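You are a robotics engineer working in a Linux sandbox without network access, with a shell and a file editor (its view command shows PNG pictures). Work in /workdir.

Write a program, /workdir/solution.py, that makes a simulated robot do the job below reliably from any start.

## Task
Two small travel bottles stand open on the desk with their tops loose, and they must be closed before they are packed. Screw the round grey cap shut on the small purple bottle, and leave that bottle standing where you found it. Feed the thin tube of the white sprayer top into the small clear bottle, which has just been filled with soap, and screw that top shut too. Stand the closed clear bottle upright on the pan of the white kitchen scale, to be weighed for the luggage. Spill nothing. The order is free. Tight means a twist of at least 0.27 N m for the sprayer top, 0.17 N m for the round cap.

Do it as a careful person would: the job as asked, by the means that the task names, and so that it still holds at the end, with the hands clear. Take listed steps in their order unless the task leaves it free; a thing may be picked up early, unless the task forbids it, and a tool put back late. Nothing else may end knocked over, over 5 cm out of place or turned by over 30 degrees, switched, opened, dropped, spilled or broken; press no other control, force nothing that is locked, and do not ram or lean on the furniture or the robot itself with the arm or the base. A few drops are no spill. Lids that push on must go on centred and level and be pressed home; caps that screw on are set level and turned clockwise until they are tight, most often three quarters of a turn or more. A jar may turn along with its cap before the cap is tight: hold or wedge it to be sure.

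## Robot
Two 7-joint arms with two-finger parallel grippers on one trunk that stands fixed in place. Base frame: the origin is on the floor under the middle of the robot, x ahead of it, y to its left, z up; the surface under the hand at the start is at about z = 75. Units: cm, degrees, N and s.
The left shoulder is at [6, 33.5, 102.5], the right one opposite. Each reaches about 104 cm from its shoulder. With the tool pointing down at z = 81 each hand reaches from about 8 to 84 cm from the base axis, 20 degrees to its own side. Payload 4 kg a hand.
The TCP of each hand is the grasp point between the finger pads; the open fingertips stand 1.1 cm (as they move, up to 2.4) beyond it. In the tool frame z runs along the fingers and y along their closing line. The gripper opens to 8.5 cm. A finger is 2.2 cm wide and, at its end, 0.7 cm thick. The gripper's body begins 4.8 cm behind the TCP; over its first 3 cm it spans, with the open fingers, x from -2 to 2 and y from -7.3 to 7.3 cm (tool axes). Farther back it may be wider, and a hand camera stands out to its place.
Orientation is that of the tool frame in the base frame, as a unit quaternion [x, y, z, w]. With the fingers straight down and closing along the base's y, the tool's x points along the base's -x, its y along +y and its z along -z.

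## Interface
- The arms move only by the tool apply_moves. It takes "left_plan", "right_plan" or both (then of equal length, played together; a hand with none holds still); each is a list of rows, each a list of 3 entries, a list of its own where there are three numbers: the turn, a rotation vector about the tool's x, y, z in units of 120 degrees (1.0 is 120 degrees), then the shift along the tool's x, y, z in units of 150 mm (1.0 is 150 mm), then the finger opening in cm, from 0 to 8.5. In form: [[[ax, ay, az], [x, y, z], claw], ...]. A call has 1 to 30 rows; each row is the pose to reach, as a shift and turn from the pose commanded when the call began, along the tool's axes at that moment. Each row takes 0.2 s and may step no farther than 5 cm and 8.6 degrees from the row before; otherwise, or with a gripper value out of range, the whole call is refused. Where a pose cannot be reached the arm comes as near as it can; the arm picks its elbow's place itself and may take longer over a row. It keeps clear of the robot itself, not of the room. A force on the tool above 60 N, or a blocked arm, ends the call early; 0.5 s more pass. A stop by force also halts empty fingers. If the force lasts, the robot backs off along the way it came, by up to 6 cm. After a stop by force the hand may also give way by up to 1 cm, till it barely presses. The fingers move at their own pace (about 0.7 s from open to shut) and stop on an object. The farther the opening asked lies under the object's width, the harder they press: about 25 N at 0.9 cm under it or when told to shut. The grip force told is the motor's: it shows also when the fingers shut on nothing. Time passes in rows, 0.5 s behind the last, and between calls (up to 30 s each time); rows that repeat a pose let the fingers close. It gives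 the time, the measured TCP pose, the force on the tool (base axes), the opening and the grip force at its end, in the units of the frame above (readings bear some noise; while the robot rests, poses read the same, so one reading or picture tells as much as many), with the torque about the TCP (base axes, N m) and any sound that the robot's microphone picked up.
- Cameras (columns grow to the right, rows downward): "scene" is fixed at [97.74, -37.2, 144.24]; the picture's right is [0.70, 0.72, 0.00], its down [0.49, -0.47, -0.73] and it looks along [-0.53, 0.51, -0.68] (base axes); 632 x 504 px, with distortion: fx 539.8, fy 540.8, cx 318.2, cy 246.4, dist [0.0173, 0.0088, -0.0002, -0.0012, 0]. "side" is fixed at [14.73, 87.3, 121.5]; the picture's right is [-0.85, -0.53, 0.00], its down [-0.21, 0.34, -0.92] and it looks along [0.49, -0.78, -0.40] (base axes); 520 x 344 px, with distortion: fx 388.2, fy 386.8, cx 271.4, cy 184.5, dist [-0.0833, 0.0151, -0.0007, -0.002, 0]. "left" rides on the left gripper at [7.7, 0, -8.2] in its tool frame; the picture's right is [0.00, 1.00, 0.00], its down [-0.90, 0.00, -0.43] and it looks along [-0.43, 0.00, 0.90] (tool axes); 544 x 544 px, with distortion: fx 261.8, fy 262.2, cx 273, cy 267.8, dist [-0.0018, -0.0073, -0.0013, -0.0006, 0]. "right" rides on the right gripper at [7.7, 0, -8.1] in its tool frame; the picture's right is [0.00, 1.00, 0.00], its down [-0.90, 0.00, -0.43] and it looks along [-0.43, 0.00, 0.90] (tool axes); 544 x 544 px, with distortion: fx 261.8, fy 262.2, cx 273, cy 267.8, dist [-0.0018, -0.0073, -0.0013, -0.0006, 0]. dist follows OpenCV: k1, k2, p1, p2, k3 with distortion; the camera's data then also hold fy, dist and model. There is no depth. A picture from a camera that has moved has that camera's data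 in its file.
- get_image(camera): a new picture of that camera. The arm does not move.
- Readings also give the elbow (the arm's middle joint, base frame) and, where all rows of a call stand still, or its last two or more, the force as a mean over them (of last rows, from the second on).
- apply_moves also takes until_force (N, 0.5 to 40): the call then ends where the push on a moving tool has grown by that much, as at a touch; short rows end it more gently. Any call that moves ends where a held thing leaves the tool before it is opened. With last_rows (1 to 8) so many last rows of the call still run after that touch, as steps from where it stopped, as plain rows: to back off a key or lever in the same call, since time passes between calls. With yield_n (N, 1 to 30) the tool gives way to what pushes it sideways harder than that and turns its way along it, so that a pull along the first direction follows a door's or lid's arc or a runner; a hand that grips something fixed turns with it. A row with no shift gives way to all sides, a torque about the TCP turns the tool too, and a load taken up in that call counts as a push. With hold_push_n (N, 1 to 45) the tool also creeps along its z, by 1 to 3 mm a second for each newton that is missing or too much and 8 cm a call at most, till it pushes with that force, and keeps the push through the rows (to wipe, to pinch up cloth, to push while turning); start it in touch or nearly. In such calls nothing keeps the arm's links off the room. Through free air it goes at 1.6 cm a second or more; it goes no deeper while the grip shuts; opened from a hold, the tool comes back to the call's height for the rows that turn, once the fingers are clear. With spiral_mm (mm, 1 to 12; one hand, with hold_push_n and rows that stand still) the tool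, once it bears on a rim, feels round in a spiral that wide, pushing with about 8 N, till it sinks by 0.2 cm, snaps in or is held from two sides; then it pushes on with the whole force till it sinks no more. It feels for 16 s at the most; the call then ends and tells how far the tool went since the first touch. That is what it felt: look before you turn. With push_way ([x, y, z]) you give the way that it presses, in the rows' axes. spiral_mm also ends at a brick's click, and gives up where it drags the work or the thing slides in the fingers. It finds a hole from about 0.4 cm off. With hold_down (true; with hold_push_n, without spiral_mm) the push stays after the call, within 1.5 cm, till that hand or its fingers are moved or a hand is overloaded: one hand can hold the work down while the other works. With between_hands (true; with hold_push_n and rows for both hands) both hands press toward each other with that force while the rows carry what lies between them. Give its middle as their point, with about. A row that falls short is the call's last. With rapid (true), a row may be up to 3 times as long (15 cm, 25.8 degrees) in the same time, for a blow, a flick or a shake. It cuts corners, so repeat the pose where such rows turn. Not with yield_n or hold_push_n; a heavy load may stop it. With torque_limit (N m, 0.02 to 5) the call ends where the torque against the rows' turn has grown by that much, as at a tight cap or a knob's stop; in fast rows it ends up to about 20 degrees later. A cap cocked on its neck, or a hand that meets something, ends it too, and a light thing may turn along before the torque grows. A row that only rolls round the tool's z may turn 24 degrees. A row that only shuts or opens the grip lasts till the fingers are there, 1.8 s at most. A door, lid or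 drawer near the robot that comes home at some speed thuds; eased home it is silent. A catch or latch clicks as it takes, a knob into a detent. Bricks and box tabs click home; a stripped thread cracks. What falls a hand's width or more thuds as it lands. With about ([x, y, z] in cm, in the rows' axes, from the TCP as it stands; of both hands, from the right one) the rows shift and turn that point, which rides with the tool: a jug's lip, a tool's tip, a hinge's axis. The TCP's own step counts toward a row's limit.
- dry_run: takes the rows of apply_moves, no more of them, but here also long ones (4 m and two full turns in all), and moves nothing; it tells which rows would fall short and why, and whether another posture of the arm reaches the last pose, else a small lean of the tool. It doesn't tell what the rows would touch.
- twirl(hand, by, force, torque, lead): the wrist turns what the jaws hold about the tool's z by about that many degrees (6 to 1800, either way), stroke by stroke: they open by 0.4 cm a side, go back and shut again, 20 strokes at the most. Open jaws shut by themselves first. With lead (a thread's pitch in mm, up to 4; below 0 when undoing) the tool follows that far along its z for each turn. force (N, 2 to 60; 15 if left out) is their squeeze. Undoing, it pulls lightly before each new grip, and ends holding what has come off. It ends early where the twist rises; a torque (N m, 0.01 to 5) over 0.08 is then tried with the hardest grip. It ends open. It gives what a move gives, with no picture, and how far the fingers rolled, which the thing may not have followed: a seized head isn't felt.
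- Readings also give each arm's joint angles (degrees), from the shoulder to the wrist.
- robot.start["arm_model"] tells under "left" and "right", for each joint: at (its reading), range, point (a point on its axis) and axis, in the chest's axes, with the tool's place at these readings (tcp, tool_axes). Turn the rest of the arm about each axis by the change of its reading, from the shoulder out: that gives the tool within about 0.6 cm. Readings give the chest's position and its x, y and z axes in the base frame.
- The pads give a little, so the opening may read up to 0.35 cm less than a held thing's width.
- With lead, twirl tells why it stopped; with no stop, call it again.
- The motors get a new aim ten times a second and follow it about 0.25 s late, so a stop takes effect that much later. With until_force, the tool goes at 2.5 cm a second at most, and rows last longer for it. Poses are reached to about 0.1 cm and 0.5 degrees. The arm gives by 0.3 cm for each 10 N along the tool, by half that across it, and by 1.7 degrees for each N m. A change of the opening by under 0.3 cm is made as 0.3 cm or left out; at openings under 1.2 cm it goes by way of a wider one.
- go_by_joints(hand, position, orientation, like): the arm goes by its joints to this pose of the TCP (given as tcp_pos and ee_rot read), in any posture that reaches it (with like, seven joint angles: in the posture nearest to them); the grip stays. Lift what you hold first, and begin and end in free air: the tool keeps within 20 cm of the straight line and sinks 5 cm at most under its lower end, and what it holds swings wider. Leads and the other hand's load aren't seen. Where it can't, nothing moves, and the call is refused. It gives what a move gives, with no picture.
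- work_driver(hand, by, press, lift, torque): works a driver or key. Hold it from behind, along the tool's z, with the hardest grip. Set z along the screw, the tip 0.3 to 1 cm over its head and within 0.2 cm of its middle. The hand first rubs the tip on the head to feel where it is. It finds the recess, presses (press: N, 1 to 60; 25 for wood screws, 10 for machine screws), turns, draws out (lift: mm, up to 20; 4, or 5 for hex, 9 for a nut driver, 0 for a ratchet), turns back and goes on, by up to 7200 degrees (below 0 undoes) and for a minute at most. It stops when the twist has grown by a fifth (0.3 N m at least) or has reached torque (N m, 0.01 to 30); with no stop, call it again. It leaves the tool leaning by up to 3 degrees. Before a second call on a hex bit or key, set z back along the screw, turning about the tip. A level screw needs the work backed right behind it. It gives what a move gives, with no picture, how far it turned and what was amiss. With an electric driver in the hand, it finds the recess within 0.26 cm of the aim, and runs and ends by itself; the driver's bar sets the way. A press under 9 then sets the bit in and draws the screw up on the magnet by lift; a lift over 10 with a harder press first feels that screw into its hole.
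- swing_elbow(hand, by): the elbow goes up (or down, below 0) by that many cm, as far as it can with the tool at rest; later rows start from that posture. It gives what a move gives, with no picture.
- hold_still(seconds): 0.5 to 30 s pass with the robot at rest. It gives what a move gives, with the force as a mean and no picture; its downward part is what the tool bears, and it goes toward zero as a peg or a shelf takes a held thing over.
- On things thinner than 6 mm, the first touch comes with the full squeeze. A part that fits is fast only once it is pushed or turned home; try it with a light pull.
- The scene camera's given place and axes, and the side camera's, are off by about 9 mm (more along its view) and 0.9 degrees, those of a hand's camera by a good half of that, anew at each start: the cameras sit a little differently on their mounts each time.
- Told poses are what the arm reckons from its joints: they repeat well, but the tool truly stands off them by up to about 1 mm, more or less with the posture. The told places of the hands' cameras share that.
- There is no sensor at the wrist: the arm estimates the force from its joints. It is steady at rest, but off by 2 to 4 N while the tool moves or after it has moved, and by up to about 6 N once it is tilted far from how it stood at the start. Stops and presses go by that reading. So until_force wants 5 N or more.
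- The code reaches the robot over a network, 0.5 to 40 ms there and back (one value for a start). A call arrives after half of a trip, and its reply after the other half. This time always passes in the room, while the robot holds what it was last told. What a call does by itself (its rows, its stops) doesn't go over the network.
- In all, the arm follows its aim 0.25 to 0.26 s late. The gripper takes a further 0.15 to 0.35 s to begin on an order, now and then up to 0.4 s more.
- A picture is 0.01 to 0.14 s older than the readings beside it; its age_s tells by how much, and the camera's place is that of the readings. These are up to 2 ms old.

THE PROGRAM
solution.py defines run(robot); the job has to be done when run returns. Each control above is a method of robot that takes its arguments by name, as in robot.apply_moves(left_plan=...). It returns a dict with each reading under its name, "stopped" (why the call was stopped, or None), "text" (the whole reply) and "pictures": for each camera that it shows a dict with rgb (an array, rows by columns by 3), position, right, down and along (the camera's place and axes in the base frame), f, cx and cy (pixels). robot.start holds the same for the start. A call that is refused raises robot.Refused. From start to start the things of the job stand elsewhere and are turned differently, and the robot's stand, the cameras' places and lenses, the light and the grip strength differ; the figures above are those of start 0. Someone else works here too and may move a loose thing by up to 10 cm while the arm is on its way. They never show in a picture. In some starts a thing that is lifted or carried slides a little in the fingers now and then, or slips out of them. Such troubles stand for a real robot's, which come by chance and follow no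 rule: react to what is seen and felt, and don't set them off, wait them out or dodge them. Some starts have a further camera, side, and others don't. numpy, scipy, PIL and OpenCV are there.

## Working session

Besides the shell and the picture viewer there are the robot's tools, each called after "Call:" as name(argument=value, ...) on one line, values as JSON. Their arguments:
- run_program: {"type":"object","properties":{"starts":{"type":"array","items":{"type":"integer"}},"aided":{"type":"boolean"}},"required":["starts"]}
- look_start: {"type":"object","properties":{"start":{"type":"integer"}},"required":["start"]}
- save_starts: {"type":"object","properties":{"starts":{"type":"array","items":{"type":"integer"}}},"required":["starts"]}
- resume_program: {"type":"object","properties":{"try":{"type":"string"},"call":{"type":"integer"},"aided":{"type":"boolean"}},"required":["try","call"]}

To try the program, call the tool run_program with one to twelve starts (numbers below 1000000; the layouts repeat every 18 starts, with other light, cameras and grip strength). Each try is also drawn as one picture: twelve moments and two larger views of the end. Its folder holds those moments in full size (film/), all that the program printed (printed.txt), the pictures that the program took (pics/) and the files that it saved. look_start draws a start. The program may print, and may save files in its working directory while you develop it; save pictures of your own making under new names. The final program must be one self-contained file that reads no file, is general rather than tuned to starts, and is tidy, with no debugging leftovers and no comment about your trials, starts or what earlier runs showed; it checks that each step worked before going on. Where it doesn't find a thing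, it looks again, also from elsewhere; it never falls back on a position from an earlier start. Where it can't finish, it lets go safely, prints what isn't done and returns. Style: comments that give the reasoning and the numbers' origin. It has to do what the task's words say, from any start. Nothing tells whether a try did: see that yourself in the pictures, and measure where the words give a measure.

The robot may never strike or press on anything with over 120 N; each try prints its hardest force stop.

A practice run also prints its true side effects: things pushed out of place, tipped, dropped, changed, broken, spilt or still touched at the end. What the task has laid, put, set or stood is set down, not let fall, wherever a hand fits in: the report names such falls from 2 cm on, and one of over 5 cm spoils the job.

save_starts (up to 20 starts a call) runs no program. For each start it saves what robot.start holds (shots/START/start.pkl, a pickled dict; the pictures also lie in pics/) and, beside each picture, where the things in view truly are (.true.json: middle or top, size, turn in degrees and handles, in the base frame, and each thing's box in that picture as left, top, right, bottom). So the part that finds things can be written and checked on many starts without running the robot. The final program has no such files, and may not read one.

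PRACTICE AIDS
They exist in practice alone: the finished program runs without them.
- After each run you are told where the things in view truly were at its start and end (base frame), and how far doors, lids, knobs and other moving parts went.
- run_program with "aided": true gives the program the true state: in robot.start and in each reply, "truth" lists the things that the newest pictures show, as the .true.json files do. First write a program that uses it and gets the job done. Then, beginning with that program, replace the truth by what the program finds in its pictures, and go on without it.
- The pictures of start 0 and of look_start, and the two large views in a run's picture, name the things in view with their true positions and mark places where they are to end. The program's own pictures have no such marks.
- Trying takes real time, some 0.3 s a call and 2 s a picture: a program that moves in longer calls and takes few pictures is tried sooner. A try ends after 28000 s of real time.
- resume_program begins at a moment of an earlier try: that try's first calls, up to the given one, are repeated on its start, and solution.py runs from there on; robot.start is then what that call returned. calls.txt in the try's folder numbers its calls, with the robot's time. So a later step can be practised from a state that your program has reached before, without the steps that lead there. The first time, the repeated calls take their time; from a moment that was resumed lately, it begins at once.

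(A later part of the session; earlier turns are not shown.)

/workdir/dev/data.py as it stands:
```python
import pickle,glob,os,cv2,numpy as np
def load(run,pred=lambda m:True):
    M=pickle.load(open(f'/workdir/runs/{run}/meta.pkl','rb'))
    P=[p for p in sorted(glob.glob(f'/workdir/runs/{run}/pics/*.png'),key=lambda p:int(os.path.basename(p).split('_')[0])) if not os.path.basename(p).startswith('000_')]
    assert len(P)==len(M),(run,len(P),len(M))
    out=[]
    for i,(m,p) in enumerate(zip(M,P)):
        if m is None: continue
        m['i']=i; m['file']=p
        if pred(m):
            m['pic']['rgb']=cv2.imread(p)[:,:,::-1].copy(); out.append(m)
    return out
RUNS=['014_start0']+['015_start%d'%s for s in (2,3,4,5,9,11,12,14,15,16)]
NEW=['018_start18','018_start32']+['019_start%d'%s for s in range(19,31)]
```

```bash
cd /workdir; cat src/p4_plan.py src/dev_tail.py; cat dev/x_tw.py; diff <(cat src/p5_job.py) <(sed -n '/^# The job/,$p' solution.py) | head -60
```

```text
# ------------------------------------------------------------------------------------------------
# Planning: which hand does what, and from which side
# ------------------------------------------------------------------------------------------------

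STROKE = 80.0           # of the wrist; a longer one would swing the knuckles into the holder's camera
CAP_GRIP = 1.3          # fingertips this far above the cap's rim stay clear of the holder's fingers

Station = namedtuple("Station", "cost holder worker hold")


def lifted(pose, boxes):
    """The pose raised till the whole hand is at SAFE_HEIGHT."""
    lowest = (box_points(boxes, 2) @ pose.R.T + pose.p)[:, 2].min()
    return shifted(pose, max(0.0, DESK + SAFE_HEIGHT - lowest) * UP)


def side_route(place, azimuth, pitch, height):
    """Down to a grasp on a bottle's side, with the bottle 1 cm beyond the TCP, mid pad."""
    R = aim(azimuth, pitch)
    grasp = Pose(place + height * UP - R[:, 2], R)
    return [lifted(shifted(grasp, -5.0 * R[:, 2]), hand_boxes(Bottle.OPEN)),
            shifted(grasp, -4.0 * R[:, 2] + 2.5 * UP), grasp]


def cap_route(pose, azimuth):
    grasp = Pose(pose.p + (CAP_GRIP + fingertip(2 * Cap.radius)) * UP, aim(azimuth, 90))
    return [shifted(grasp, SAFE_HEIGHT * UP), shifted(grasp, 4.0 * UP), grasp]


def sprayer_route(pose, way, lean, by_hood):
    """Down to the collar, or to the hood where the collar is hemmed in.

    The hand leans by lean toward the hood; with way 1 its camera is over the tube, with -1 opposite.
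    """
    level = unit(pose.R[:, 2] * [1, 1, 0])
    R, a = aim(azimuth_of(way * level), 90 - way * lean), np.radians(lean)
    # The pads' rear corner stops 0.25 over the desk. Their front corner goes so far that they
    # cover the collar, or stays just behind it.
    front = pose.p + level * (-1.05 if by_hood else 0.95 + lean / 100)
    front[2] = pose.p[2] - Sprayer.rest.p[2] + 0.25 + 2.2 * np.sin(a)
    grasp = Pose(front - R @ [way * 1.1, 0, fingertip(2 * Sprayer.radius)], R)
    back = lean / 9
    return [shifted(grasp, -back * R[:, 2] + (SAFE_HEIGHT - back * np.cos(a)) * UP),
            shifted(grasp, -3.0 * R[:, 2] + 1.5 * UP), grasp]


def pick_routes(top, pose, anyhow):
    """Routes to a top that lies at that pose, each with its cost."""
    if isinstance(top, Cap):
        return [(cap_route(pose, azimuth), 0.0) for azimuth in range(-180, 180, 30)]
    if anyhow:
        return [(sprayer_route(pose, way, lean, by_hood), 2.0 * by_hood + lean / 15)
                for by_hood in (False, True) for way in (1, -1) for lean in (5, 20, 35, 45)]
    # A lean of about 45 degrees leaves the hand a good slope both here and over the bottle.
    # The hood is only pushed on, so it is no handle for setting the top on.
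    return [(sprayer_route(pose, 1, lean, False), cost) for lean, cost in ((45, 0.0), (37, 0.6))]


def placing(in_hand, place, axis, R):
    """The tool pose, with axes as near to R as can be, that has a held thing at place and along axis."""
    now = R @ in_hand.R[:, 2]
    hinge = np.cross(now, axis)
    R = turn(unit(hinge + 1e-12) * np.degrees(np.arctan2(np.linalg.norm(hinge), now @ axis))) @ R
    return Pose(place - R @ in_hand.p, R)


def feed_route(in_hand, place, azimuth):
    """With the tube down from over the bottle to the seat, and away along the fingers' own line.

    The hand has tipped over for this, so its camera is underneath and sees the tube and the mouth.
    """
    tube = in_hand.R[:, 2]
    R = aim(azimuth + 180, np.degrees(np.arctan2(tube[2], -tube[0])))
    seat = placing(in_hand, place + Sprayer.seat.p, -UP, R)
    return [shifted(seat, (SAFE_HEIGHT + Sprayer.TUBE) * UP - Sprayer.seat.p), seat, *way_off(seat)]


def way_off(seat):
    away = shifted(seat, -3.5 * seat.R[:, 2] + 1.0 * UP)
    return [shifted(seat, 1.0 * UP), away, lifted(away, hand_boxes(4.0))]


def screw_route(place, holder_azimuth):
    """From above down to the top and through one stroke, with the camera away from the holder."""
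    first, last = (aim(holder_azimuth + s * STROKE / 2, 90) for s in (1, -1))
    return [Pose(place + 17.0 * UP, first), Pose(place + 9.3 * UP, first),
            Pose(place + 9.3 * UP, last), Pose(place + 17.0 * UP, last)]


def look_routes(place):
    """Poses that have the place 26 below the camera and 20 degrees up its picture, clear of the fingers."""
    routes = []
    for pitch in (60, 72, 85):
        for azimuth in (0, -30, 30):
            R = aim(azimuth, pitch)
            camera = place + 26.0 * (UP - heading(azimuth) / np.tan(np.radians(pitch + 5.5)))
            routes.append([Pose(camera - R @ [7.7, 0, -8.15], R)] * 2)
    return routes


class Planner:
    def __init__(self, hands, things, scale):
        self.hands, self.things, self.scale = hands, things, scale
        self.on_desk = []           # places where things have stood: the desk lies between them

    def other(self, hand):
        return self.hands[1 - self.hands.index(hand)]

    def room(self, skip=(), arm=None):
        """The known things but those in skip and those in a hand, and with arm that arm as it stands."""
        held = [hand.held for hand in self.hands]
        known = [t for t in self.things if t.place is not None and t not in skip and t not in held]
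        room = Room(np.vstack([np.zeros((0, 3))] + [t.points() for t in known]),
                    scale=self.scale if self.scale in known else None)
        return room if arm is None else room.with_arm(arm.chain, arm.joints, arm.opening)

    def inside(self, place):
        """How far a place lies inside the part of the desk that is known."""
        known = self.on_desk + [t.place for t in self.things if t.place is not None]
        if self.scale.place is not None:
            known = known + list((self.scale.points() + self.scale.place) / 2)      # it may overhang
        hull = cv2.convexHull(np.array(known, np.float32)[:, :2].copy())
        return cv2.pointPolygonTest(hull, (float(place[0]), float(place[1])), True)

    def picks(self, hand, top, room, anyhow=False):
        """Ways to take the top so that it can be set on its bottle, or with anyhow in whatever way."""
        routes, costs = zip(*pick_routes(top, top.pose, anyhow))
        return hand.choose(routes, hand_boxes(top.OPEN), room, costs)

    def feeds(self, hand, in_hand, place, holder_azimuth, room):
        """Ways to feed the tube in; at right angles to the holder the two cameras tell the most."""
        angles = [sign * angle for sign in (1, -1) for angle in (90, 105, 120, 135, 150)]
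        routes = [feed_route(in_hand, place, holder_azimuth + angle) for angle in angles]
        return hand.choose(routes, hand_boxes(3.6), room, [(abs(a) - 90) / 60 for a in angles], margin=0.45)

    def station(self, bottle, place, good_enough=3.0):
        """The easiest way to close the bottle at that place, or None."""
        top, others = bottle.top, self.room(skip=[bottle])
        room = Room(np.vstack([others.points, bottle.hull + place]), scale=others.scale)
        emptied = self.room(skip=[bottle, top])
        # (pitch, height): the flatter the holder, the more room above; the plug under it needs 1.2.
        grips = [(22, 3.1, 0.0)] + ([] if isinstance(top, Sprayer) else [(20, 4.7, 2.0)])
        kinds = [(azimuth, *grip) for azimuth in range(-110, 111, 10) for grip in grips]
        routes = [side_route(place, *kind[:3]) for kind in kinds]
        best = None
        for holder in self.hands:
            worker = self.other(holder)
            upright = [screw_route(place, azimuth) for azimuth in (-60, 60)]
            if not worker.choose(upright, hand_boxes(4.2), Room([])):
                continue
            if not bottle.capped and not self.picks(worker, top, room):
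                continue
            for hold in holder.choose(routes, hand_boxes(Bottle.OPEN), room, [k[3] for k in kinds]):
                if best and (hold.cost >= best.cost or best.cost < good_enough):
                    break
                arm = (holder.chain, hold.last, 2 * bottle.radius)
                cost = hold.cost + self.work(worker, bottle, place, kinds[hold.index][0],
                                             room.with_arm(*arm), emptied, emptied.with_arm(*arm))
                if cost < (best.cost if best else np.inf):
                    best = Station(cost, holder, worker, hold)
        return best

    def screws(self, hand, place, holder_azimuth, emptied, beside_holder):
        # How the two hands lie to each other is fixed and leaves room; only the arms need checking.
        room = Room(emptied.points, beside_holder.balls, emptied.scale)
        return hand.choose([screw_route(place, holder_azimuth)], hand_boxes(4.2), room)

    def work(self, hand, bottle, place, holder_azimuth, room, emptied, beside_holder):
        """What the second hand's part costs with the holder in place."""
        screws = self.screws(hand, place, holder_azimuth, emptied, beside_holder)
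        top = bottle.top
        if not screws or bottle.capped:
            return screws[0].cost if screws else np.inf
        for pick in self.picks(hand, top, room):
            if not isinstance(top, Sprayer):
                return screws[0].cost + pick.cost
            feeds = self.feeds(hand, seen_from(pick.route[-1], top.pose), place, holder_azimuth, beside_holder)
            if feeds:
                return screws[0].cost + pick.cost + feeds[0].cost
        return np.inf

    def free_spots(self, thing, xs):
        """Places on the known desk with room round them, each with a cost: the way there and the crowding."""
        points = self.room(skip=[thing]).points
        for spot in (np.array([x, y, DESK]) for x in xs for y in range(-32, 33, 4)):
            free = np.linalg.norm(points[:, :2] - spot[:2], axis=1).min()
            if free > 5.5 and self.inside(spot) > -1.0 and floor_under(spot, self.scale, 4.0) == DESK:
                yield spot, np.linalg.norm(spot - thing.place) / 15 - min(free, 12) / 4

    def work_spots(self, bottle):
        """Free places where the bottle can be closed, the best first; both arms reach (56, 0) best."""
        spots = [(cost + np.linalg.norm(spot[:2] - [56, 0]) / 12, *spot)
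                 for spot, cost in self.free_spots(bottle, range(44, 72, 4))
                 if np.linalg.norm(spot - bottle.place) > 2]
        found = []
        for cost, *spot in sorted(spots)[:24]:
            station = self.station(bottle, np.array(spot), good_enough=5.0)
            if station:
                found.append((station.cost + cost, *spot))
            if len(found) >= 3:
                break
        return [np.array(spot) for _, *spot in sorted(found)]

    def relay(self, bottle):
        """For a top that lies awkwardly: a hand, its plans to take it and to lay it down, and its pose there."""
        top = bottle.top
        was, room, emptied = top.pose, self.room(), self.room(skip=[top])
        yaws = range(-60, 61, 20) if isinstance(top, Sprayer) else (0,)
        spots = [(spot, yaw, cost) for spot, cost in self.free_spots(top, range(56, 77, 4)) for yaw in yaws]
        poses = [top.lying(np.append(spot[:2], yaw), None) for spot, yaw, _ in spots]
        takes = [(hand, take) for hand in self.hands for take in self.picks(hand, top, room, anyhow=True)[:3]]
        routes = [pick_routes(top, pose, False)[6 * isinstance(top, Cap)][0] for pose in poses]
        handy = [plan for hand in self.hands
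                 for plan in hand.choose(routes, hand_boxes(top.OPEN), emptied, [cost for *_, cost in spots])]
        for plan in sorted(handy, key=lambda plan: plan.cost)[:12]:
            pose = poses[plan.index]
            for hand, take in sorted(takes, key=lambda pair: pair[1].cost):
                route = [carried(pose, seen_from(was, step)) for step in take.route]
                lays = hand.choose([route], hand_boxes(top.OPEN), emptied)
                if lays:
                    top.pose = pose
                    helps = self.station(bottle, bottle.place) or self.work_spots(bottle)
                    top.pose = was
                    if helps:
                        return hand, take, lays[0], pose
                    break
        raise Unfinished(f"no two hands get at the {bottle.name} and its top")

    def carries(self, hand, bottle, grasp, posture, goal, turns, room, high=False):
        """Ways to carry the bottle upright to goal: low, so that it stays standing if it slips."""
        start, points = bottle.place, room.points
        aside = np.cross(UP, unit(goal - start + 1e-6))
        on_scale = max(start[2], goal[2]) > DESK + 1
        heights = [2.8] if on_scale else [1.0, 2.8]
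        for height in [SAFE_HEIGHT] if high else heights + [4.2]:
            routes, costs = [], []
            for part, offset in [(0.5, 0)] + [(t, s * d) for d in (6, 12, 19) for s in (1, -1) for t in (0.25, 0.5, 0.75)]:
                corners = np.array([start, start + part * (goal - start) + offset * aside, goal])
                corners[:, 2] = DESK + height
                line = np.vstack([np.linspace(a, b, 25) for a, b in zip(corners, corners[1:])])
                tall = points[points[:, 2] > DESK + height - 0.8]
                gaps = np.linalg.norm(line[:, None, :2] - tall[:, :2], axis=2).min(1, initial=99) - bottle.radius
                if gaps.min() < min(1.5, gaps[0] - 0.1, gaps[-1] - 0.1) or self.inside(corners[1]) < -3:
                    continue
                for by in turns:
                    poses = [Pose(at + turn(t * by * UP) @ (grasp.p - start), turn(t * by * UP) @ grasp.R)
                             for at, t in zip([*corners, goal], (0, part, 1, 1))]
                    back = shifted(poses[-1], -4.0 * poses[-1].R[:, 2] + 2.5 * UP)
                    routes.append([grasp, *poses, back, lifted(back, hand_boxes(Bottle.OPEN))])
                    costs.append(abs(offset) / 10 + abs(by) / 90 + height / 3)
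                if len(routes) >= 5 * len(turns):
                    break
            plans = hand.choose(routes, hand_boxes(Bottle.OPEN), room, costs, start=posture)
            if plans:
                return plans
        return []

    def removal(self, bottle, goal, turns, high):
        """The hand and the grasp that take the bottle to goal most easily, or None."""
        kinds = [(azimuth, pitch, cost) for azimuth in range(-75, 76, 15)
                 for pitch, cost in ((40, 0.0), (30, 0.3), (50, 0.5), (22, 1.0))]
        routes = [side_route(bottle.place, azimuth, pitch, 4.0) for azimuth, pitch, _ in kinds]
        # The clutter stands at the back of the desk, so a grasp from the front is the safest.
        costs = [cost + (azimuth / 60) ** 2 for azimuth, _, cost in kinds]
        room, emptied = self.room(), self.room(skip=[bottle])
        grasps = [(plan.cost, i, plan.index, plan) for i, hand in enumerate(self.hands)
                  for plan in hand.choose(routes, hand_boxes(Bottle.OPEN), room, costs)[:8]]
        best = None
        for cost, i, _, plan in sorted(grasps):
            if best and cost + 1.5 > best[0]:
                break
            carries = self.carries(self.hands[i], bottle, plan.route[-1], plan.last, goal, turns, emptied, high)
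            if carries and (not best or cost + carries[0].cost < best[0]):
                best = (cost + carries[0].cost, self.hands[i], plan)
        return best and best[1:]



# ---- development wrapper
import builtins, pickle, time, traceback
TRUTH={}; TAG=['']; META=[]
def note(*a):
    with open("log.txt","a") as f: builtins.print(*a,file=f)
def print(*a):
    note('##',*a); builtins.print(*a)
def tagof():
    import sys
    f=sys._getframe(2); names=[]
    while f and len(names)<4:
        n=f.f_code.co_name
        if n not in('shoot','<listcomp>','call'): names.append(n)
        f=f.f_back
    return ' '.join(names[:2])
def dbg(job,holder,bottle):
    if not AIDED[0]: return ''
    job.link.robot._r and job.link.robot.take(job.link.robot._r.get_image(camera=holder.side)); META.append(None)
    A,B=(TRUTH[n] for n in (("round cap","cooling lotion bottle") if bottle is job.purple else ("sprayer top","travel spray bottle")))
    return 'rel %.0f bot %.0f tilt %d z %.1f'%(wrap(A["yaw"]-B["yaw"]),B["yaw"],B["tilt"],A["centre"][2])
AIDED=[False]
NAMES={'purple bottle':'cooling lotion bottle','clear bottle':'travel spray bottle','round cap':'round cap'}
def true_pose(T,thing):
    if thing.name=='sprayer top':
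        a=unit(T['sprayer button']['axis']); return np.array(T['clear sprayer hood']['centre'])+1.9*a,a
    if thing.name=='kitchen scale': return np.array(T['kitchen scale pan']['top'])-[1.8,0,1.8],np.array([0.,0,1])
    t=T[NAMES[thing.name]]; h={'round cap':1.55,'purple bottle':3.75,'clear bottle':3.9}[thing.name]
    return np.array(t['centre'])-[0,0,h],UP
def err(thing,row):
    if not AIDED[0]: return ''
    try: p,a=true_pose(TRUTH,thing)
    except KeyError: return '?'
    if thing.name=='kitchen scale': p=np.array(TRUTH['kitchen scale tare button']['centre'])
    return 'err %s'%(row[:2]-p[:2]).round(2)+(' %.0f'%wrap(row[2]-azimuth_of(a)) if thing.name=='sprayer top' else '')
def err2(top,bottle,pose):
    if not AIDED[0]: return ''
    p,a=true_pose(TRUTH,top); b,_=true_pose(TRUTH,bottle); e=pose.p-bottle.place-(p-b)
    return 'err %s tip %s'%(e.round(2),(e+6.65*(pose.R[:,2]-a))[:2].round(2))
class Spy:
    def state(s):
        j=s.job
        return dict(poses={t.name:t.pose and tuple(t.pose) for t in j.things},capped={b.name:b.capped for b in(j.purple,j.clear)},held={h.side:h.held and (h.held.name,tuple(h.in_hand)) for h in j.hands})
    def __init__(s,robot): s._r=robot; s.start=robot.start; s.Refused=robot.Refused; s.last=robot.start; s.n=0; s.seen={}; s.take(robot.start); s.job=None
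    def take(s,r):
        for t in r.get('truth') or []: TRUTH[t['name']]=t
    def __getattr__(s,name):
        f=getattr(s._r,name)
        def call(**kw):
            try: r=f(**kw)
            except s.Refused as e:
                note('REFUSED',str(e)[:60],*[np.round(v) for k,v in kw.items() if k in('position','like')]); raise
            s.n+=1
            if name=='get_image':
                s.take(r)
                p=r['pictures'][kw['camera']]
                META.append(dict(n=s.n,cam=kw['camera'],tag=tagof(),pic={k:v for k,v in p.items() if k!='rgb'},truth=dict(TRUTH),state=s.state(),read={k:v for k,v in s.last.items() if k not in('pictures','text','truth')}))
                if r.get('truth') and s.job: s.watch({t['name'] for t in r['truth']})
                return r
            s.last=r
            hs=[h for h in('left','right') if h+'_plan' in kw or kw.get('hand')==h]
            ex=' '.join(x for x in r['text'].split('\n') if not x.startswith(('left','right','chest','t:')))[:160]
            note('%d t%.0f'%(s.n,r['t']),name[:2],*['%s n%d p%s q%s o%.2f/%.0f F%s'%(h[0],len(kw.get(h+'_plan',[])),np.round(r[h+'_tcp_pos'],1),np.round(r[h+'_joint angles']).astype(int),r[h+'_opening'],r[h+'_finger_force'],np.round(r[h+'_wrist_force']).astype(int)) for h in hs],r['stopped'] or '',ex)
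            return r
        return call
    def watch(s,names):
        j=s.job
        for th,n in((j.purple,'cooling lotion bottle'),(j.clear,'travel spray bottle'),(j.cap,'round cap'),(j.sprayer,'clear sprayer hood'),(j.scale,'kitchen scale pan')):
            t=TRUTH.get(n)
            if not t or n not in names: continue
            p=np.array(t.get('centre') or t.get('top')); h=next((h for h in j.hands if h.held is th),None)
            key=(h.side if h else None)
            if h: p=(p-h.pose.p)@h.pose.R
            old=s.seen.get(n)
            if old and old[0]==key and np.linalg.norm(old[1]-p)<0.35: continue
            if old and old[0]==key: note('   WATCH',n,'in',key,old[1].round(2),'->',p.round(2),'tilt',t.get('tilt'),'yaw',t.get('yaw'))
            s.seen[n]=(key,p)
def run(robot):
    AIDED[0]=bool(robot.start.get('truth')); spy=Spy(robot); job=Job(spy); spy.job=job; t0=time.time()
    try: job.run()
    except Exception: print(traceback.format_exc()[-900:])
    note('END real %.0f cpu %.0f'%(time.time()-t0,time.process_time()))
    pickle.dump(META,open('meta.pkl','wb'))

def run(robot):
    link=Link(robot); hand=Hand(link,'right' if robot.start['right_opening']>3.2 else 'left'); first=hand.pose; o='left' if hand.side=='right' else 'right'
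    for k in range(13):
        r=link.call("twirl", hand=hand.side, by=80, force=15, torque=0.45, lead=2.5); hand.asked=hand.opening
        T={t['name']:t for t in robot.get_image(camera=o)['truth']}; A,B=T['sprayer top'],T['travel spray bottle']
        print(r['fingers rolled'],bool(r['stopped']),'rel %.0f bot %.0f tilt %d'%(wrap(A['yaw']-B['yaw']),B['yaw'],B['tilt']),B['centre'],r[o+'_opening'],r[o+'_finger_force'],np.round(r[o+'_wrist_force']))
        back=turn_between(hand.pose.R,first.R)[2]
        if abs(back)>20: hand.roll(back)
1,414d0
< # ------------------------------------------------------------------------------------------------
< # The job
< # ------------------------------------------------------------------------------------------------
< 
< ANY_TURN = (0, -25, 25, -50, 50, -75, 75)      # of a carried bottle about its own axis
< ATTEMPTS = 6            # for each stage
< PITCH = 2.5             # mm a turn, of both threads
< # Where to feel for a top's seat: the collar has only 0.15 of play on the neck.
< PROBES = np.vstack([circles(0.0, [0], 1), circles(0.2, [0], 6), circles(0.0, [0], 1), circles(0.4, [0], 12)])
< # Places to look at, for the left hand; the right one takes their mirror images. A picture takes in
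< # 50 by 30 of the desk, so each place within the arms' reach shows in four or more.
< LOOKS = [(46, 26), (63, 26), (80, 24), (80, -6), (63, -6), (46, -6)]
< MORE_LOOKS = [(38, 8), (38, 40), (55, 42), (72, 40), (88, 8), (72, 8), (55, 8)]
< 
< 
< class Job:
<     def __init__(self, robot):
<         self.link = Link(robot)
<         self.hands = [Hand(self.link, side) for side in ("left", "right")]
<         self.cap, self.sprayer, self.scale = Cap(), Sprayer(), Scale()
<         self.purple, self.clear = purple_bottle(self.cap), clear_bottle(self.sprayer)
<         self.things = [self.scale, self.purple, self.clear, self.sprayer, self.cap]
<         self.planner = Planner(self.hands, self.things, self.scale)
<         self.eyes = Eyes(self.link, self.scale)
<         self.purple_home = None     # where the purple bottle belongs, once it has been moved
< 
<     # ---- getting about
< 
<     def boxes(self, hand):
<         boxes = hand_boxes(hand.opening)
<         if hand.held is self.sprayer:
<             tube = (hand.in_hand.p + np.outer(np.linspace(0, Sprayer.TUBE, 5), hand.in_hand.R[:, 2])) * [1, 0, 1]
<             boxes = np.vstack([boxes, np.stack([tube - [0.6, 0, 0.6], tube + 0.6], 1)])
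<         return boxes
< 
<     def travel(self, hand, plan):
<         other = self.planner.other(hand)
<         if not other.way_out:
<             try:
<                 self.park(other)
<             except Setback:         # this hand may be what hems it in
<                 self.park(hand)
<                 self.park(other)
<         hand.travel(plan.route[0], plan.first, self.boxes(hand), self.planner.room(arm=other))
< 
<     def park(self, hand):
<         """Take an idle hand to its own side, out of the other's way."""
<         rest = Pose(np.array([44.0, 1.4 * hand.chain.shoulder[1], DESK + 22]), aim(0, 70))
<         if np.linalg.norm(hand.pose.p - rest.p) > 3:
<             posture = min(hand.chain.postures(stacked([rest]))[0, :2], key=lambda q: abs(q[4]) + abs(q[6]))
<             hand.travel(rest, posture, self.boxes(hand), self.planner.room(arm=self.planner.other(hand)))
< 
<     def descend(self, hand, goal, **options):
<         hand.way_out.append(hand.pose)
<         hand.move(goal, **options)
< 
<     def withdraw(self, hand):
<         way, hand.way_out = hand.way_out[::-1], []
<         if way:
```

Call:
resume_program(try="025_start35", call=347, aided=true)

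```text
start 35: the program ran to its end; ended at 876 s after 35 calls; force stops 0; side effects: travel is still touched; picture: runs/026_start35/film.png
truly, at the start (base frame, cm): cooling lotion bottle middle [42.8, 19.9, 78.7], turned 51.0 degrees; travel spray bottle middle [74.6, -5.6, 78.9], turned -100.0 degrees; kitchen scale pan top [59.8, 30.3, 76.8], turned -90.0 degrees; kitchen scale tare button middle [49.4, 24.8, 76.9], slid to -0.0 (shut 0.0, open 0.2); kitchen scale middle [58.0, 30.3, 75.9], turned -90.0 degrees; round cap middle [52.0, -12.0, 76.5], turned -90.0 degrees; clear sprayer hood middle [66.5, -7.1, 76.1], turned -24.0 degrees; sprayer button middle [66.5, -7.2, 76.1], slid to -0.0 (shut 0.0, open 0.4); crumpled tissue middle [82.2, 26.9, 75.7], its own corners [[75.5, 28.2, 76.0], [80.8, 20.4, 75.8], [88.8, 24.9, 75.6], [85.3, 33.6, 75.5]], 74% lying open; sprayer top middle [69.1, -3.3, 76.6], turned -24.0 degrees
truly, at the end (base frame, cm): cooling lotion bottle middle [42.3, 20.0, 78.7], turned 28.0 degrees; travel spray bottle middle [55.6, 0.0, 78.9], turned -110.0 degrees; kitchen scale pan top [59.8, 30.3, 76.8], turned -90.0 degrees; sprayer button middle [55.6, 0.0, 84.5], slid to -0.0 (shut 0.0, open 0.4); clear sprayer hood middle [55.6, 0.0, 84.4], turned -60.0 degrees; sprayer top middle [55.6, 0.0, 79.8], turned -60.0 degrees; round cap middle [42.3, 20.0, 82.9], turned 17.0 degrees; kitchen scale tare button middle [49.4, 24.8, 76.9], slid to -0.0 (shut 0.0, open 0.2); kitchen scale middle [58.0, 30.3, 75.9], turned -90.0 degrees; crumpled tissue middle [82.2, 26.9, 75.7], its own corners [[75.5, 28.2, 76.0], [80.8, 20.4, 75.8], [88.8, 24.9, 75.6], [85.3, 33.6, 75.5]], 74% lying open; pointed cap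 middle [92.6, -11.5, 84.1], turned -90.0 degrees; saline bottle middle [92.6, -11.5, 78.7], turned -90.0 degrees; leather pouch middle [95.3, 4.8, 78.9]; hand soap pump middle [92.6, -23.6, 93.7], slid to -0.0 (shut 0.0, open 1.3); hand soap bottle middle [93.4, -24.3, 82.8], turned -132.0 degrees
truly, parts that move: kitchen scale tare button slides from 0 (shut) to 2 (open) mm: -0 at the start, -0 to -0 on the way, -0 at the end; sprayer button slides from 0 (shut) to 4 (open) mm: -0 at the start, -0 to -0 on the way, -0 at the end; right desk drawer slides from 0 (shut) to 350 (open) mm: 0 at the start, 0 to 0 on the way, 0 at the end; left desk drawer slides from 0 (shut) to 350 (open) mm: 0 at the start, 0 to 0 on the way, 0 at the end; laptop lid turns from 0 (shut) to 135 (open) degrees: -0 at the start, -0 to -0 on the way, -0 at the end; hand soap pump slides from 0 (shut) to 13 (open) mm: -0 at the start, -0 to -0 on the way, -0 at the end
80.0 False rel 151 bot -97 tilt 0 [55.8, 0.0, 78.9] 2.84 29.2 [ 0.  0. -0.]
80.0 False rel 71 bot -97 tilt 0 [55.8, 0.0, 78.9] 2.84 29.3 [-0.  1. -1.]
80.0 False rel -9 bot -97 tilt 0 [55.8, 0.0, 78.9] 2.84 28.5 [-2.  1.  1.]
80.0 False rel -90 bot -97 tilt 0 [55.8, 0.0, 78.9] 2.84 28.7 [-3.  1.  0.]
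80.0 False rel -170 bot -97 tilt 0 [55.8, 0.0, 78.9] 2.84 28.8 [-2. -0. -0.]
80.0 False rel 110 bot -97 tilt 0 [55.8, 0.0, 78.9] 2.84 28.5 [-0. -0. -1.]
80.0 False rel 50 bot -109 tilt 0 [55.6, 0.0, 78.9] 2.75 28.8 [-1.  0. -0.]
2.0 True rel 49 bot -109 tilt 0 [55.6, 0.0, 78.9] 2.75 29.7 [-0. -1.  1.]
17.0 True rel 50 bot -110 tilt 0 [55.6, 0.0, 78.9] 2.75 29.1 [-1. -0.  0.]
1.0 True rel 50 bot -110 tilt 0 [55.6, 0.0, 78.9] 2.75 29.1 [ 0. -0. -0.]
17.0 True rel 50 bot -110 tilt 0 [55.6, 0.0, 78.9] 2.75 28.3 [-2. -1.  0.]
1.0 True rel 50 bot -110 tilt 0 [55.6, 0.0, 78.9] 2.75 28.6 [-2.  0. -1.]
17.0 True rel 50 bot -110 tilt 0 [55.6, 0.0, 78.9] 2.75 29.0 [-0.  1.  0.]
```

```bash
cd /workdir; cat src/p3a_core.py; ls runs | tail -5
```

```text
# ------------------------------------------------------------------------------------------------
# Outlines and pictures
# ------------------------------------------------------------------------------------------------
# An outline is an array with a row for each sample: a point (3), the edge's direction there (3),
# a radius, and the normal (3) of a face that must be turned to the camera for the edge to show,
# or zeros. With a radius the edge is the silhouette of a rod that runs through the point.

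NEAR, FAR = 1, -1


def line(a, b, count, radius=0.0):
    a, b = np.array(a, float), np.array(b, float)
    parts = (np.arange(count)[:, None] + 0.5) / count
    return np.hstack([a + parts * (b - a), np.tile([*unit(b - a), radius, 0, 0, 0], (count, 1))])


def wall(radius, low, high, count):
    """Both sides of a cylinder round the z axis."""
    return np.vstack([line((0, 0, low), (0, 0, high), count, r) for r in (radius, -radius)])


def ring(radius, height, count, part=0, rounding=0.0):
    """A circle round the z axis: all of it, or its NEAR or FAR part."""
    a = (np.arange(count) + 0.5) * 2 * np.pi / count
    out = np.column_stack([np.cos(a), np.sin(a), 0 * a])
    return np.hstack([(radius - rounding) * out + (height - rounding) * UP, np.cross(UP, out),
                      np.full((count, 1), rounding), part * out])


def frame(length, width, middle, count, corner):
    """The sides of a level rectangle, short of its corners."""
    x, y = np.array([length / 2, 0, 0]), np.array([0, width / 2, 0])
    return np.vstack([line(middle + s * a - b + corner * unit(b), middle + s * a + b - corner * unit(b), count)
                      for a, b in ((x, y), (y, x)) for s in (1, -1)])


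def moved(outline, pose):
    p, R = pose
    return np.hstack([outline[:, :3] @ R.T + p, outline[:, 3:6] @ R.T, outline[:, 6:7], outline[:, 7:] @ R.T])


def circles(radius, heights, count=10):
    """Bare points round the z axis."""
    return np.vstack([ring(radius, z, count)[:, :3] for z in heights])


def sample(image, u, v):
    """The image's values at many places; nothing outside it."""
    return np.concatenate([cv2.remap(image, u[i:i + 30000], v[i:i + 30000], cv2.INTER_LINEAR)
                           for i in range(0, len(u), 30000)])


def blurred(image, sigma):
    return cv2.GaussianBlur(image, (0, 0), sigma)


def ramp(x, none, full):
    return np.clip((x - none) / (full - none), 0, 1)


def pale(light, red, blue):
    return ramp(np.abs(red), 0.25, 0.12) * ramp(np.abs(blue), 0.22, 0.12) * ramp(light, -1.3, -0.8)


# How far a pixel has a tint, from its green and from its red and blue against its green, all three
# as logarithms and with the white desk at 0. The limits lie between the things' own colours and
# those round them: the purple label has a blue of 0.3, the grey cap of 0.04, the mat a red of 1.5.
TINTS = {
    "pale": pale,
    "lilac": lambda light, red, blue: pale(light, red, blue) * ramp(blue - red / 4, -0.01, 0.05),
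    "violet": lambda light, red, blue: ramp(blue, 0.08, 0.2) * ramp(red, 0.5, 0.3) * ramp(light, -1.6, -1.3),
    "soap": lambda light, red, blue: ramp(blue, 0.0, -0.1) * ramp(light, -0.2, -0.45) * ramp(red, 1.3, 0.9),
    "dark": lambda light, red, blue: ramp(light, -0.6, -1.1)}


class View:
    """A picture of a hand's camera, freed of distortion."""

    def __init__(self, picture, tool, opening):
        self.focal, self.centre = np.array([picture["f"], picture["fy"]]), np.array([picture["cx"], picture["cy"]])
        lens = np.vstack([np.column_stack([np.diag(self.focal), self.centre]), UP])
        self.rgb = cv2.undistort(np.asarray(picture["rgb"]), lens, np.asarray(picture["dist"], float))
        self.told = self.camera = Pose(np.array(picture["position"], float), Rotation.from_matrix(
            np.column_stack([picture[axis] for axis in ("right", "down", "along")])).as_matrix())
        self.tool, self.opening = tool, opening
        self.free = np.zeros(self.rgb.shape[:2], np.float32)
        self.free[6:-6, 6:-6] = 1
        self.fields = {}

    def pixels(self, points):
        local = (points - self.camera.p) @ self.camera.R
        return local[..., :2] / np.maximum(local[..., 2:], 1) * self.focal + self.centre

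    def settle(self, mount, white):
        """Shift the camera to where it truly sits on the hand, and blank the hand's own fingers."""
        self.camera, self.white = shifted(self.told, self.tool.R @ mount), white
        self.blank(self.tool, box_points(hand_boxes(self.opening)[:4], 2))

    def blank_finger(self, tool, opening):
        """Blank the nearer finger of the other hand; its farther one is behind what it holds."""
        fingers = box_points(hand_boxes(opening)[:3], 2).reshape(2, -1, 3)
        self.blank(tool, fingers[int((self.camera.p - tool.p) @ tool.R[:, 1] < 0)])

    def blank(self, tool, boxes):
        """Leave out of account what boxes hide, given by their corners in that tool's frame."""
        hidden = np.zeros(self.free.shape, np.uint8)
        for corners in boxes.reshape(-1, 8, 3):
            corners = self.pixels(corners @ tool.R.T + tool.p)
            cv2.fillConvexPoly(hidden, cv2.convexHull(corners.astype(np.int32)), 1)
        self.free[cv2.dilate(hidden, np.ones((5, 5), np.uint8)) > 0] = 0
        self.fields = {}

    def edges(self, sigma):
        """Per pixel the edge's strength as a vector at twice its angle, and whether the view is free.

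        Taking away a wider blur drops the soft shadows; dividing by the neighbourhood makes the
        faint edge of a grey cap on the desk count about as much as a bold one.
        """
        if sigma not in self.fields:
            image = np.sqrt(self.rgb.astype(np.float32) + 8) @ np.float32([[1, 1, 1], [1, -1, 1], [1, 0, -2]])
            image = blurred(image, sigma) - blurred(image, 3 * sigma)
            gx, gy = (cv2.Sobel(image, -1, *way, scale=sigma / 8) for way in ((1, 0), (0, 1)))
            grain = np.median((gx * gx + gy * gy)[self.free > 0][::7], axis=0) + np.float32([0.06, 0.02, 0.03]) ** 2
            xx, yy, xy = ((a * b) @ (1 / grain) for a, b in ((gx, gx), (gy, gy), (gx, gy)))
            around = blurred(xx + yy, 2.5 * sigma) + 12
            gain = self.free / np.sqrt(around * (xx + yy + 12))
            self.fields[sigma] = np.dstack([(xx - yy) * gain, 2 * xy * gain, self.free]).astype(np.float32)
        return self.fields[sigma]

    def tint(self, name):
        """Per pixel how far it has that tint, and whether the view is free."""
        if name not in self.fields:
            red, light, blue = np.moveaxis(np.log(blurred(self.rgb.astype(np.float32), 1.2) + 8) - self.white, 2, 0)
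            self.fields[name] = np.dstack([TINTS[name](light, red - light, blue - light) * self.free, self.free])
        return self.fields[name]

    def trace(self, outline, poses):
        """Where the outline falls for each of the poses: column, row, the edge's direction, and if it shows."""
        R = (self.camera.R.T @ poses.R).astype(np.float32)
        origin = ((poses.p - self.camera.p) @ self.camera.R).astype(np.float32)
        outline = outline.astype(np.float32)
        (x, y, z), (a, b, c), (k, l, m) = (np.moveaxis(R @ outline[:, i:i + 3].T, -2, 0) for i in (0, 3, 7))
        x, y, z = x + origin[:, :1], y + origin[:, 1:2], z + origin[:, 2:]
        n = np.array([y * c - z * b, z * a - x * c, x * b - y * a])     # across both the ray and the edge
        radius = outline[:, 6]
        aside = (n * n).sum(0) - radius ** 2        # a rod that is seen end on has no silhouette
        reach = radius / np.sqrt(np.maximum(aside, 1e-2))
        x, y, z = x + reach * n[0], y + reach * n[1], z + reach * n[2]
        shows = (z > 1) & (x * k + y * l + z * m <= 0) & (aside > 3 * radius ** 2)
        z = np.maximum(z, 1)
        x, y = x / z, y / z
        u, v = (np.float32(f) * w + np.float32(middle) for f, w, middle in zip(self.focal, (x, y), self.centre))
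        return u, v, a - x * c, b - y * c, shows

    def match(self, outline, poses, sigma):
        """For each pose and sample: how well the picture has that edge there, and how much it counts."""
        u, v, du, dv, shows = self.trace(outline, poses)
        field = sample(self.edges(sigma), u, v)
        fit = ((dv * dv - du * du) * field[..., 0] - 2 * du * dv * field[..., 1]) / (du * du + dv * dv + 1e-9)
        return fit * shows, field[..., 2] * shows

    def shade(self, points, poses, name):
        """The same for the tint at bare points."""
        pixels = self.pixels(points @ np.swapaxes(poses.R, 1, 2) + poses.p[:, None]).astype(np.float32)
        return np.moveaxis(sample(self.tint(name), pixels[..., 0], pixels[..., 1]), 2, 0)


def evidence(views, samples, poses, kind):
    """The mean fit over all views of an outline (kind: its blur) or of points (kind: their tint).

    What is hardly in view counts for less.
    """
    total, count = np.zeros(len(poses.p)), np.full(len(poses.p), 0.5 * len(samples))
    size = np.linalg.norm(samples[:, :3], axis=1).max()
    for view in views:
        local = (poses.p - view.camera.p) @ view.camera.R
        near = np.flatnonzero(np.abs(local[:, :2]).max(1) < local[:, 2] + size)      # the lens takes in 45 degrees
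        for part in np.array_split(near, len(near) // 2000 + 1) if len(near) else ():
            fit, weight = (view.shade if kind in TINTS else view.match)(samples, Pose(poses.p[part], poses.R[part]), kind)
            total[part] += fit.sum(1)
            count[part] += weight.sum(1)
    return total / count


def climb(score, seeds, spread, rounds, tries=60):
    """Improve each seed (a row of numbers) by trying others round it, ever closer. Gives them and their scores."""
    random = np.random.default_rng(0)
    for k in range(rounds):
        steps = random.uniform(-1, 1, (tries, seeds.shape[1])) * spread * 0.6 ** k
        steps[0] = 0
        trials = seeds[:, None] + steps
        scores = score(trials.reshape(-1, seeds.shape[1])).reshape(len(seeds), tries)
        seeds = trials[np.arange(len(seeds)), scores.argmax(1)]
    return seeds, scores.max(1)


def distinct(rows, scores, apart, count):
    """Indices of the best rows whose places lie apart."""
    scores, chosen = scores.copy(), []
    while len(chosen) < count and scores.max() > -np.inf:
        chosen.append(scores.argmax())
        scores[np.linalg.norm(rows[:, :2] - rows[chosen[-1], :2], axis=1) < apart] = -np.inf
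    return chosen


025_start46
025_start48
025_start49
025_start50
026_start35
```

```bash
cd /workdir; ls runs | sed 's/_start.*//' | uniq -c | tr '\n' ' '; echo; grep -H "WATCH" runs/*/log.txt | awk '{print $1,$3,$4,$5,$6,$7,$8,$9,$10,$11,$12,$13,$14,$15,$16,$17,$18,$19,$20}' | sed 's/runs\///; s/\/log.txt://' | grep "in None" | cut -c1-150 | tail -40
```

```text
      1 002       1 003       1 004       1 005       1 006       1 007       1 008       1 009       1 010       1 011       1 012      12 013       2 014      10 015       1 016       1 017       2 018      12 019       1 020       1 021       1 022       6 023       1 024      12 025       1 026 
019_start23 clear sprayer hood in None [ 55.9 -12. 84.4] -> [59.7 5.1 87.2] tilt 0 yaw -90.0 
019_start23 clear sprayer hood in None [59.7 5.1 87.2] -> [59.7 5.1 86.1] tilt 0 yaw -90.0  
019_start25 clear sprayer hood in None [55.9 0. 84.8] -> [55.8 0. 84.4] tilt 1 yaw -49.0  
019_start25 clear sprayer hood in None [55.8 0. 84.4] -> [59.6 38.1 87.2] tilt 0 yaw -24.0  
019_start25 clear sprayer hood in None [59.6 38.1 87.2] -> [59.8 38.2 86.1] tilt 0 yaw -24.0  
019_start26 clear sprayer hood in None [60.1 -0.2 84.8] -> [60. -0.2 84.3] tilt 0 yaw -35.0  
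019_start26 clear sprayer hood in None [60. -0.2 84.3] -> [60.4 24. 87.1] tilt 0 yaw 40.0  
019_start26 clear sprayer hood in None [60.4 24. 87.1] -> [60.6 23.9 86.1] tilt 0 yaw 40.0  
019_start27 clear sprayer hood in None [55.9 -4.1 84.8] -> [55.8 -4.1 84.4] tilt 1 yaw -51.0  
019_start27 clear sprayer hood in None [55.8 -4.1 84.4] -> [54.8 23.9 87.1] tilt 1 yaw -26.0  
019_start27 clear sprayer hood in None [54.8 23.9 87.1] -> [54.9 24. 86.1] tilt 0 yaw -26.0  
019_start28 clear sprayer hood in None [ 52.1 -12.2 84.8] -> [ 51.8 -12.2 84.4] tilt 1 yaw -33.0
019_start28 clear sprayer hood in None [ 51.8 -12.2 84.4] -> [59.6 10.8 87.2] tilt 1 yaw -33.0 
019_start28 clear sprayer hood in None [59.6 10.8 87.2] -> [59.9 10.8 86.1] tilt 0 yaw -33.0  
019_start29 clear sprayer hood in None [ 60.2 -12. 84.9] -> [ 60.1 -12. 84.5] tilt 0 yaw -36.0
019_start29 clear sprayer hood in None [ 60.1 -12. 84.5] -> [64.8 10. 87.3] tilt 0 yaw -11.0 
019_start29 clear sprayer hood in None [64.8 10. 87.3] -> [64.7 10. 86.3] tilt 0 yaw -11.0  
019_start30 clear sprayer hood in None [48. 0. 84.8] -> [47.9 0. 84.4] tilt 0 yaw -40.0  
019_start30 clear sprayer hood in None [47.9 0. 84.4] -> [44.6 29. 87.2] tilt 0 yaw -15.0  
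019_start30 clear sprayer hood in None [44.6 29. 87.2] -> [44.6 28.9 86.1] tilt 0 yaw -15.0  
023_start33 clear sprayer hood in None [55.7 -8. 84.8] -> [55.6 -8.1 84.4] tilt 0 yaw -58.0  
023_start33 clear sprayer hood in None [55.6 -8.1 84.4] -> [64.6 13.7 87.1] tilt 0 yaw -33.0  
023_start33 clear sprayer hood in None [64.6 13.7 87.1] -> [64.7 13.7 86.1] tilt 0 yaw -32.0  
023_start34 clear sprayer hood in None [55.8 0. 84.8] -> [55.7 -0.1 84.4] tilt 0 yaw -52.0  
023_start34 clear sprayer hood in None [55.7 -0.1 84.4] -> [59.7 38.7 87.2] tilt 1 yaw 23.0  
023_start34 clear sprayer hood in None [59.7 38.7 87.2] -> [59.8 38.8 86.1] tilt 0 yaw 23.0  
023_start37 clear sprayer hood in None [59.9 0. 84.8] -> [59.9 0. 84.4] tilt 1 yaw -54.0  
023_start37 clear sprayer hood in None [59.9 0. 84.4] -> [64.7 36.6 87.2] tilt 1 yaw -4.0  
023_start37 clear sprayer hood in None [64.7 36.6 87.2] -> [64.6 36.6 86.1] tilt 0 yaw -4.0  
023_start41 clear sprayer hood in None [ 56. -11.6 84.8] -> [ 56. -11.6 84.4] tilt 0 yaw -45.0
023_start41 clear sprayer hood in None [ 56. -11.6 84.4] -> [59.8 5.4 87.1] tilt 0 yaw -70.0 
023_start41 clear sprayer hood in None [59.8 5.4 87.1] -> [59.9 5.2 86.1] tilt 0 yaw -70.0  
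023_start42 clear sprayer hood in None [59.9 -3.8 84.9] -> [59.8 -3.9 84.5] tilt 0 yaw -47.0  
023_start42 clear sprayer hood in None [59.8 -3.9 84.5] -> [64.4 40.6 87.1] tilt 1 yaw 4.0  
023_start42 clear sprayer hood in None [64.4 40.6 87.1] -> [64.7 40.8 86.3] tilt 0 yaw 4.0  
023_start47 round cap in None [ 63.4 -29.3 83. ] -> [ 63.1 -29.1 82.9] tilt 0 yaw 171.0
023_start47 clear sprayer hood in None [71.5 -2.1 76.1] -> [ 66.2 -11.9 76.1] tilt 97 yaw -81.0 
023_start47 clear sprayer hood in None [55.9 -4. 84.8] -> [55.8 -4. 84.4] tilt 0 yaw -13.0  
023_start47 clear sprayer hood in None [55.8 -4. 84.4] -> [64.6 10. 87.3] tilt 0 yaw -13.0  
023_start47 clear sprayer hood in None [64.6 10. 87.3] -> [64.7 10.1 86.1] tilt 0 yaw -13.0  
```

```bash
cd /workdir; grep -H "^##" runs/02[0-5]*/log.txt | sed 's/runs\///; s/\/log.txt:##//' | cut -c1-170; cat dev/rp.py | head -60; cat dev/r1.py
```

```text
023_start33 Trouble in closing the clear bottle: the right hand fell short of its goal
023_start34 Trouble in closing the purple bottle where it was found: no free way for the right arm
023_start34 Trouble in closing the clear bottle: the right hand fell short of its goal
023_start37 Trouble in closing the clear bottle: the right hand fell short of its goal
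023_start42 Trouble in closing the clear bottle: the right hand fell short of its goal
025_start35 Trouble in closing the purple bottle where it was found: no free way for the right arm
025_start35 Trouble in closing the purple bottle where it was found: no way to the top of the purple bottle
025_start35 Trouble in closing the purple bottle where it was found: no free way for the right arm
025_start35 Trouble in closing the purple bottle where it was found: the round cap is not on its bottle
025_start35 Trouble in closing the purple bottle where it was found: no two hands get at the purple bottle and its top
025_start35 Trouble in closing the clear bottle: the sprayer top does not get tight
025_start35 Trouble in standing the clear bottle on the scale: the clear bottle is not where it was
025_start35 Trouble in standing the clear bottle on the scale: the clear bottle is not where it was
025_start35 Trouble in standing the clear bottle on the scale: the fingers did not shut on the clear bottle
025_start35 Trouble in standing the clear bottle on the scale: the clear bottle is not where it was
025_start35 Trouble in standing the clear bottle on the scale: the fingers did not shut on the clear bottle
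025_start35 Trouble in standing the clear bottle on the scale: the fingers did not shut on the clear bottle
025_start35 Not done: closing the purple bottle where it was found (no two hands get at the purple bottle and its top)
025_start35 Not done: standing the clear bottle on the scale (the fingers did not shut on the clear bottle)
025_start39 Trouble in standing the clear bottle on the scale: the clear bottle is not where it was
025_start39 Trouble in standing the clear bottle on the scale: the clear bottle is not where it was
025_start43 Trouble in standing the clear bottle on the scale: the clear bottle is not where it was
025_start43 Trouble in standing the clear bottle on the scale: the clear bottle is not where it was
025_start43 Trouble in standing the clear bottle on the scale: the clear bottle is not where it was
025_start43 Trouble in standing the clear bottle on the scale: the clear bottle is not where it was
025_start48 Trouble in closing the purple bottle where it was found: the round cap is not where it was
import sys; sys.path.insert(0,'/workdir/dev')
from data import *; from mont import mont
import time
for f in ('p0_head','p1_arm','p3a_core','p2_things'): exec(open(f'/workdir/src/{f}.py').read())
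exec(open('/workdir/src/stub_eyes.py').read().split('class Eyes')[0])
exec(open('/workdir/src/p3_see.py').read())
_s=open('/workdir/dev/see.py').read(); exec(_s[_s.index('def mview'):_s.index('CAL=')])
def note(*a): pass
def err(*a): return ''
err2=err
class N:
    def __init__(s,n): s.name=n; s.side=n
class World:
    def __init__(s,run,pred=lambda m:True):
        s.cap,s.sprayer,s.scale=Cap(),Sprayer(),Scale(); s.purple,s.clear=purple_bottle(s.cap),clear_bottle(s.sprayer)
        s.things=[s.scale,s.purple,s.clear,s.sprayer,s.cap]; s.by={t.name:t for t in s.things}
        s.eyes=Eyes(None,s.scale); s.run=run
        f=f'/tmp/cal_{run}.pkl'
        if os.path.exists(f): s.eyes.cameras=pickle.load(open(f,'rb'))
        else:
            M=load(run,lambda m:m['i']<12 and 'survey' in m['tag'])
            for c in('left','right'): s.eyes.calibrate(N(c),[mview(m) for m in M if m['cam']==c])
            pickle.dump(s.eyes.cameras,open(f,'wb'))
        s.views=[]
        for m in load(run,pred):
            v=mview(m); v.settle(*s.eyes.cameras[m['cam']]); v.i=m['i']; v.tag=m['tag']; s.views.append(v)
    def restore(s,v):
        st=v.m['state']
        for t in s.things: p=st['poses'][t.name]; t.pose=p and Pose(*p)
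        for b in(s.purple,s.clear): b.capped=st['capped'][b.name]
    def true_row(s,v,t):
        p,a=true_pose(v.m['truth'],t)
        if t is s.scale: return t.row(Pose(p,np.eye(3)))
        return np.r_[p[:2],azimuth_of(a) if t is s.sprayer else 0]
def tpose(w,v,t):
    p,a=true_pose(v.m['truth'],t); x=unit(np.cross([0.3,1,0],a)); return Pose(p,np.column_stack([x,np.cross(a,x),a]))
exec(open('/workdir/dev/rp.py').read())
import re
st=pickle.load(open(sorted(glob.glob('/workdir/shots/*/start.pkl'))[0],'rb')); C={s[0]:Chain(st,s) for s in('left','right')}
def dist(c,q):
    P=link_points(c.forward(np.array([q],float))[1])[0]; o=c.shoulder*[1,-1,1]
    up=o+np.linspace(0,42,15)[:,None]*UP; beam=np.linspace(o,c.shoulder,20)
    return [np.linalg.norm(P[:,None]-X,axis=2).min().round(1) for X in(up,beam)]
ok=[];bad=set()
for f in glob.glob('/workdir/runs/02[35]*/log.txt')+glob.glob('/workdir/runs/01[89]*/log.txt'):
    last='l'
    for l in open(f):
        m=re.match(r'\d+ t\d+ (go|ap) ([lr]) n\d+ p\[.*?\] q\[(.*?)\]',l)
        if m: last=m[2]; ok.append((m[2],tuple(map(int,m[3].split()))))
        m=re.match(r'REFUSED (.*?) \[(.*?)\] \[(.*?)\]',l)
        if m:
            q=[float(x) for x in m[3].split()]; p=np.array(m[2].split(),float)
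            s=min('lr',key=lambda s:np.linalg.norm(C[s].forward(np.array([q]))[0].p[0]-p)); bad.add((f[14:25],s,m[1][:18],tuple(p),tuple(map(int,q)),*dist(C[s],q)))
D=np.array([dist(C[s],q) for s,q in set(ok)]); print(np.sort(D[:,0])[:30],np.sort(D[:,1])[:30])
for b in sorted(bad): print(*[np.array(x) if isinstance(x,tuple) else x for x in b])
```

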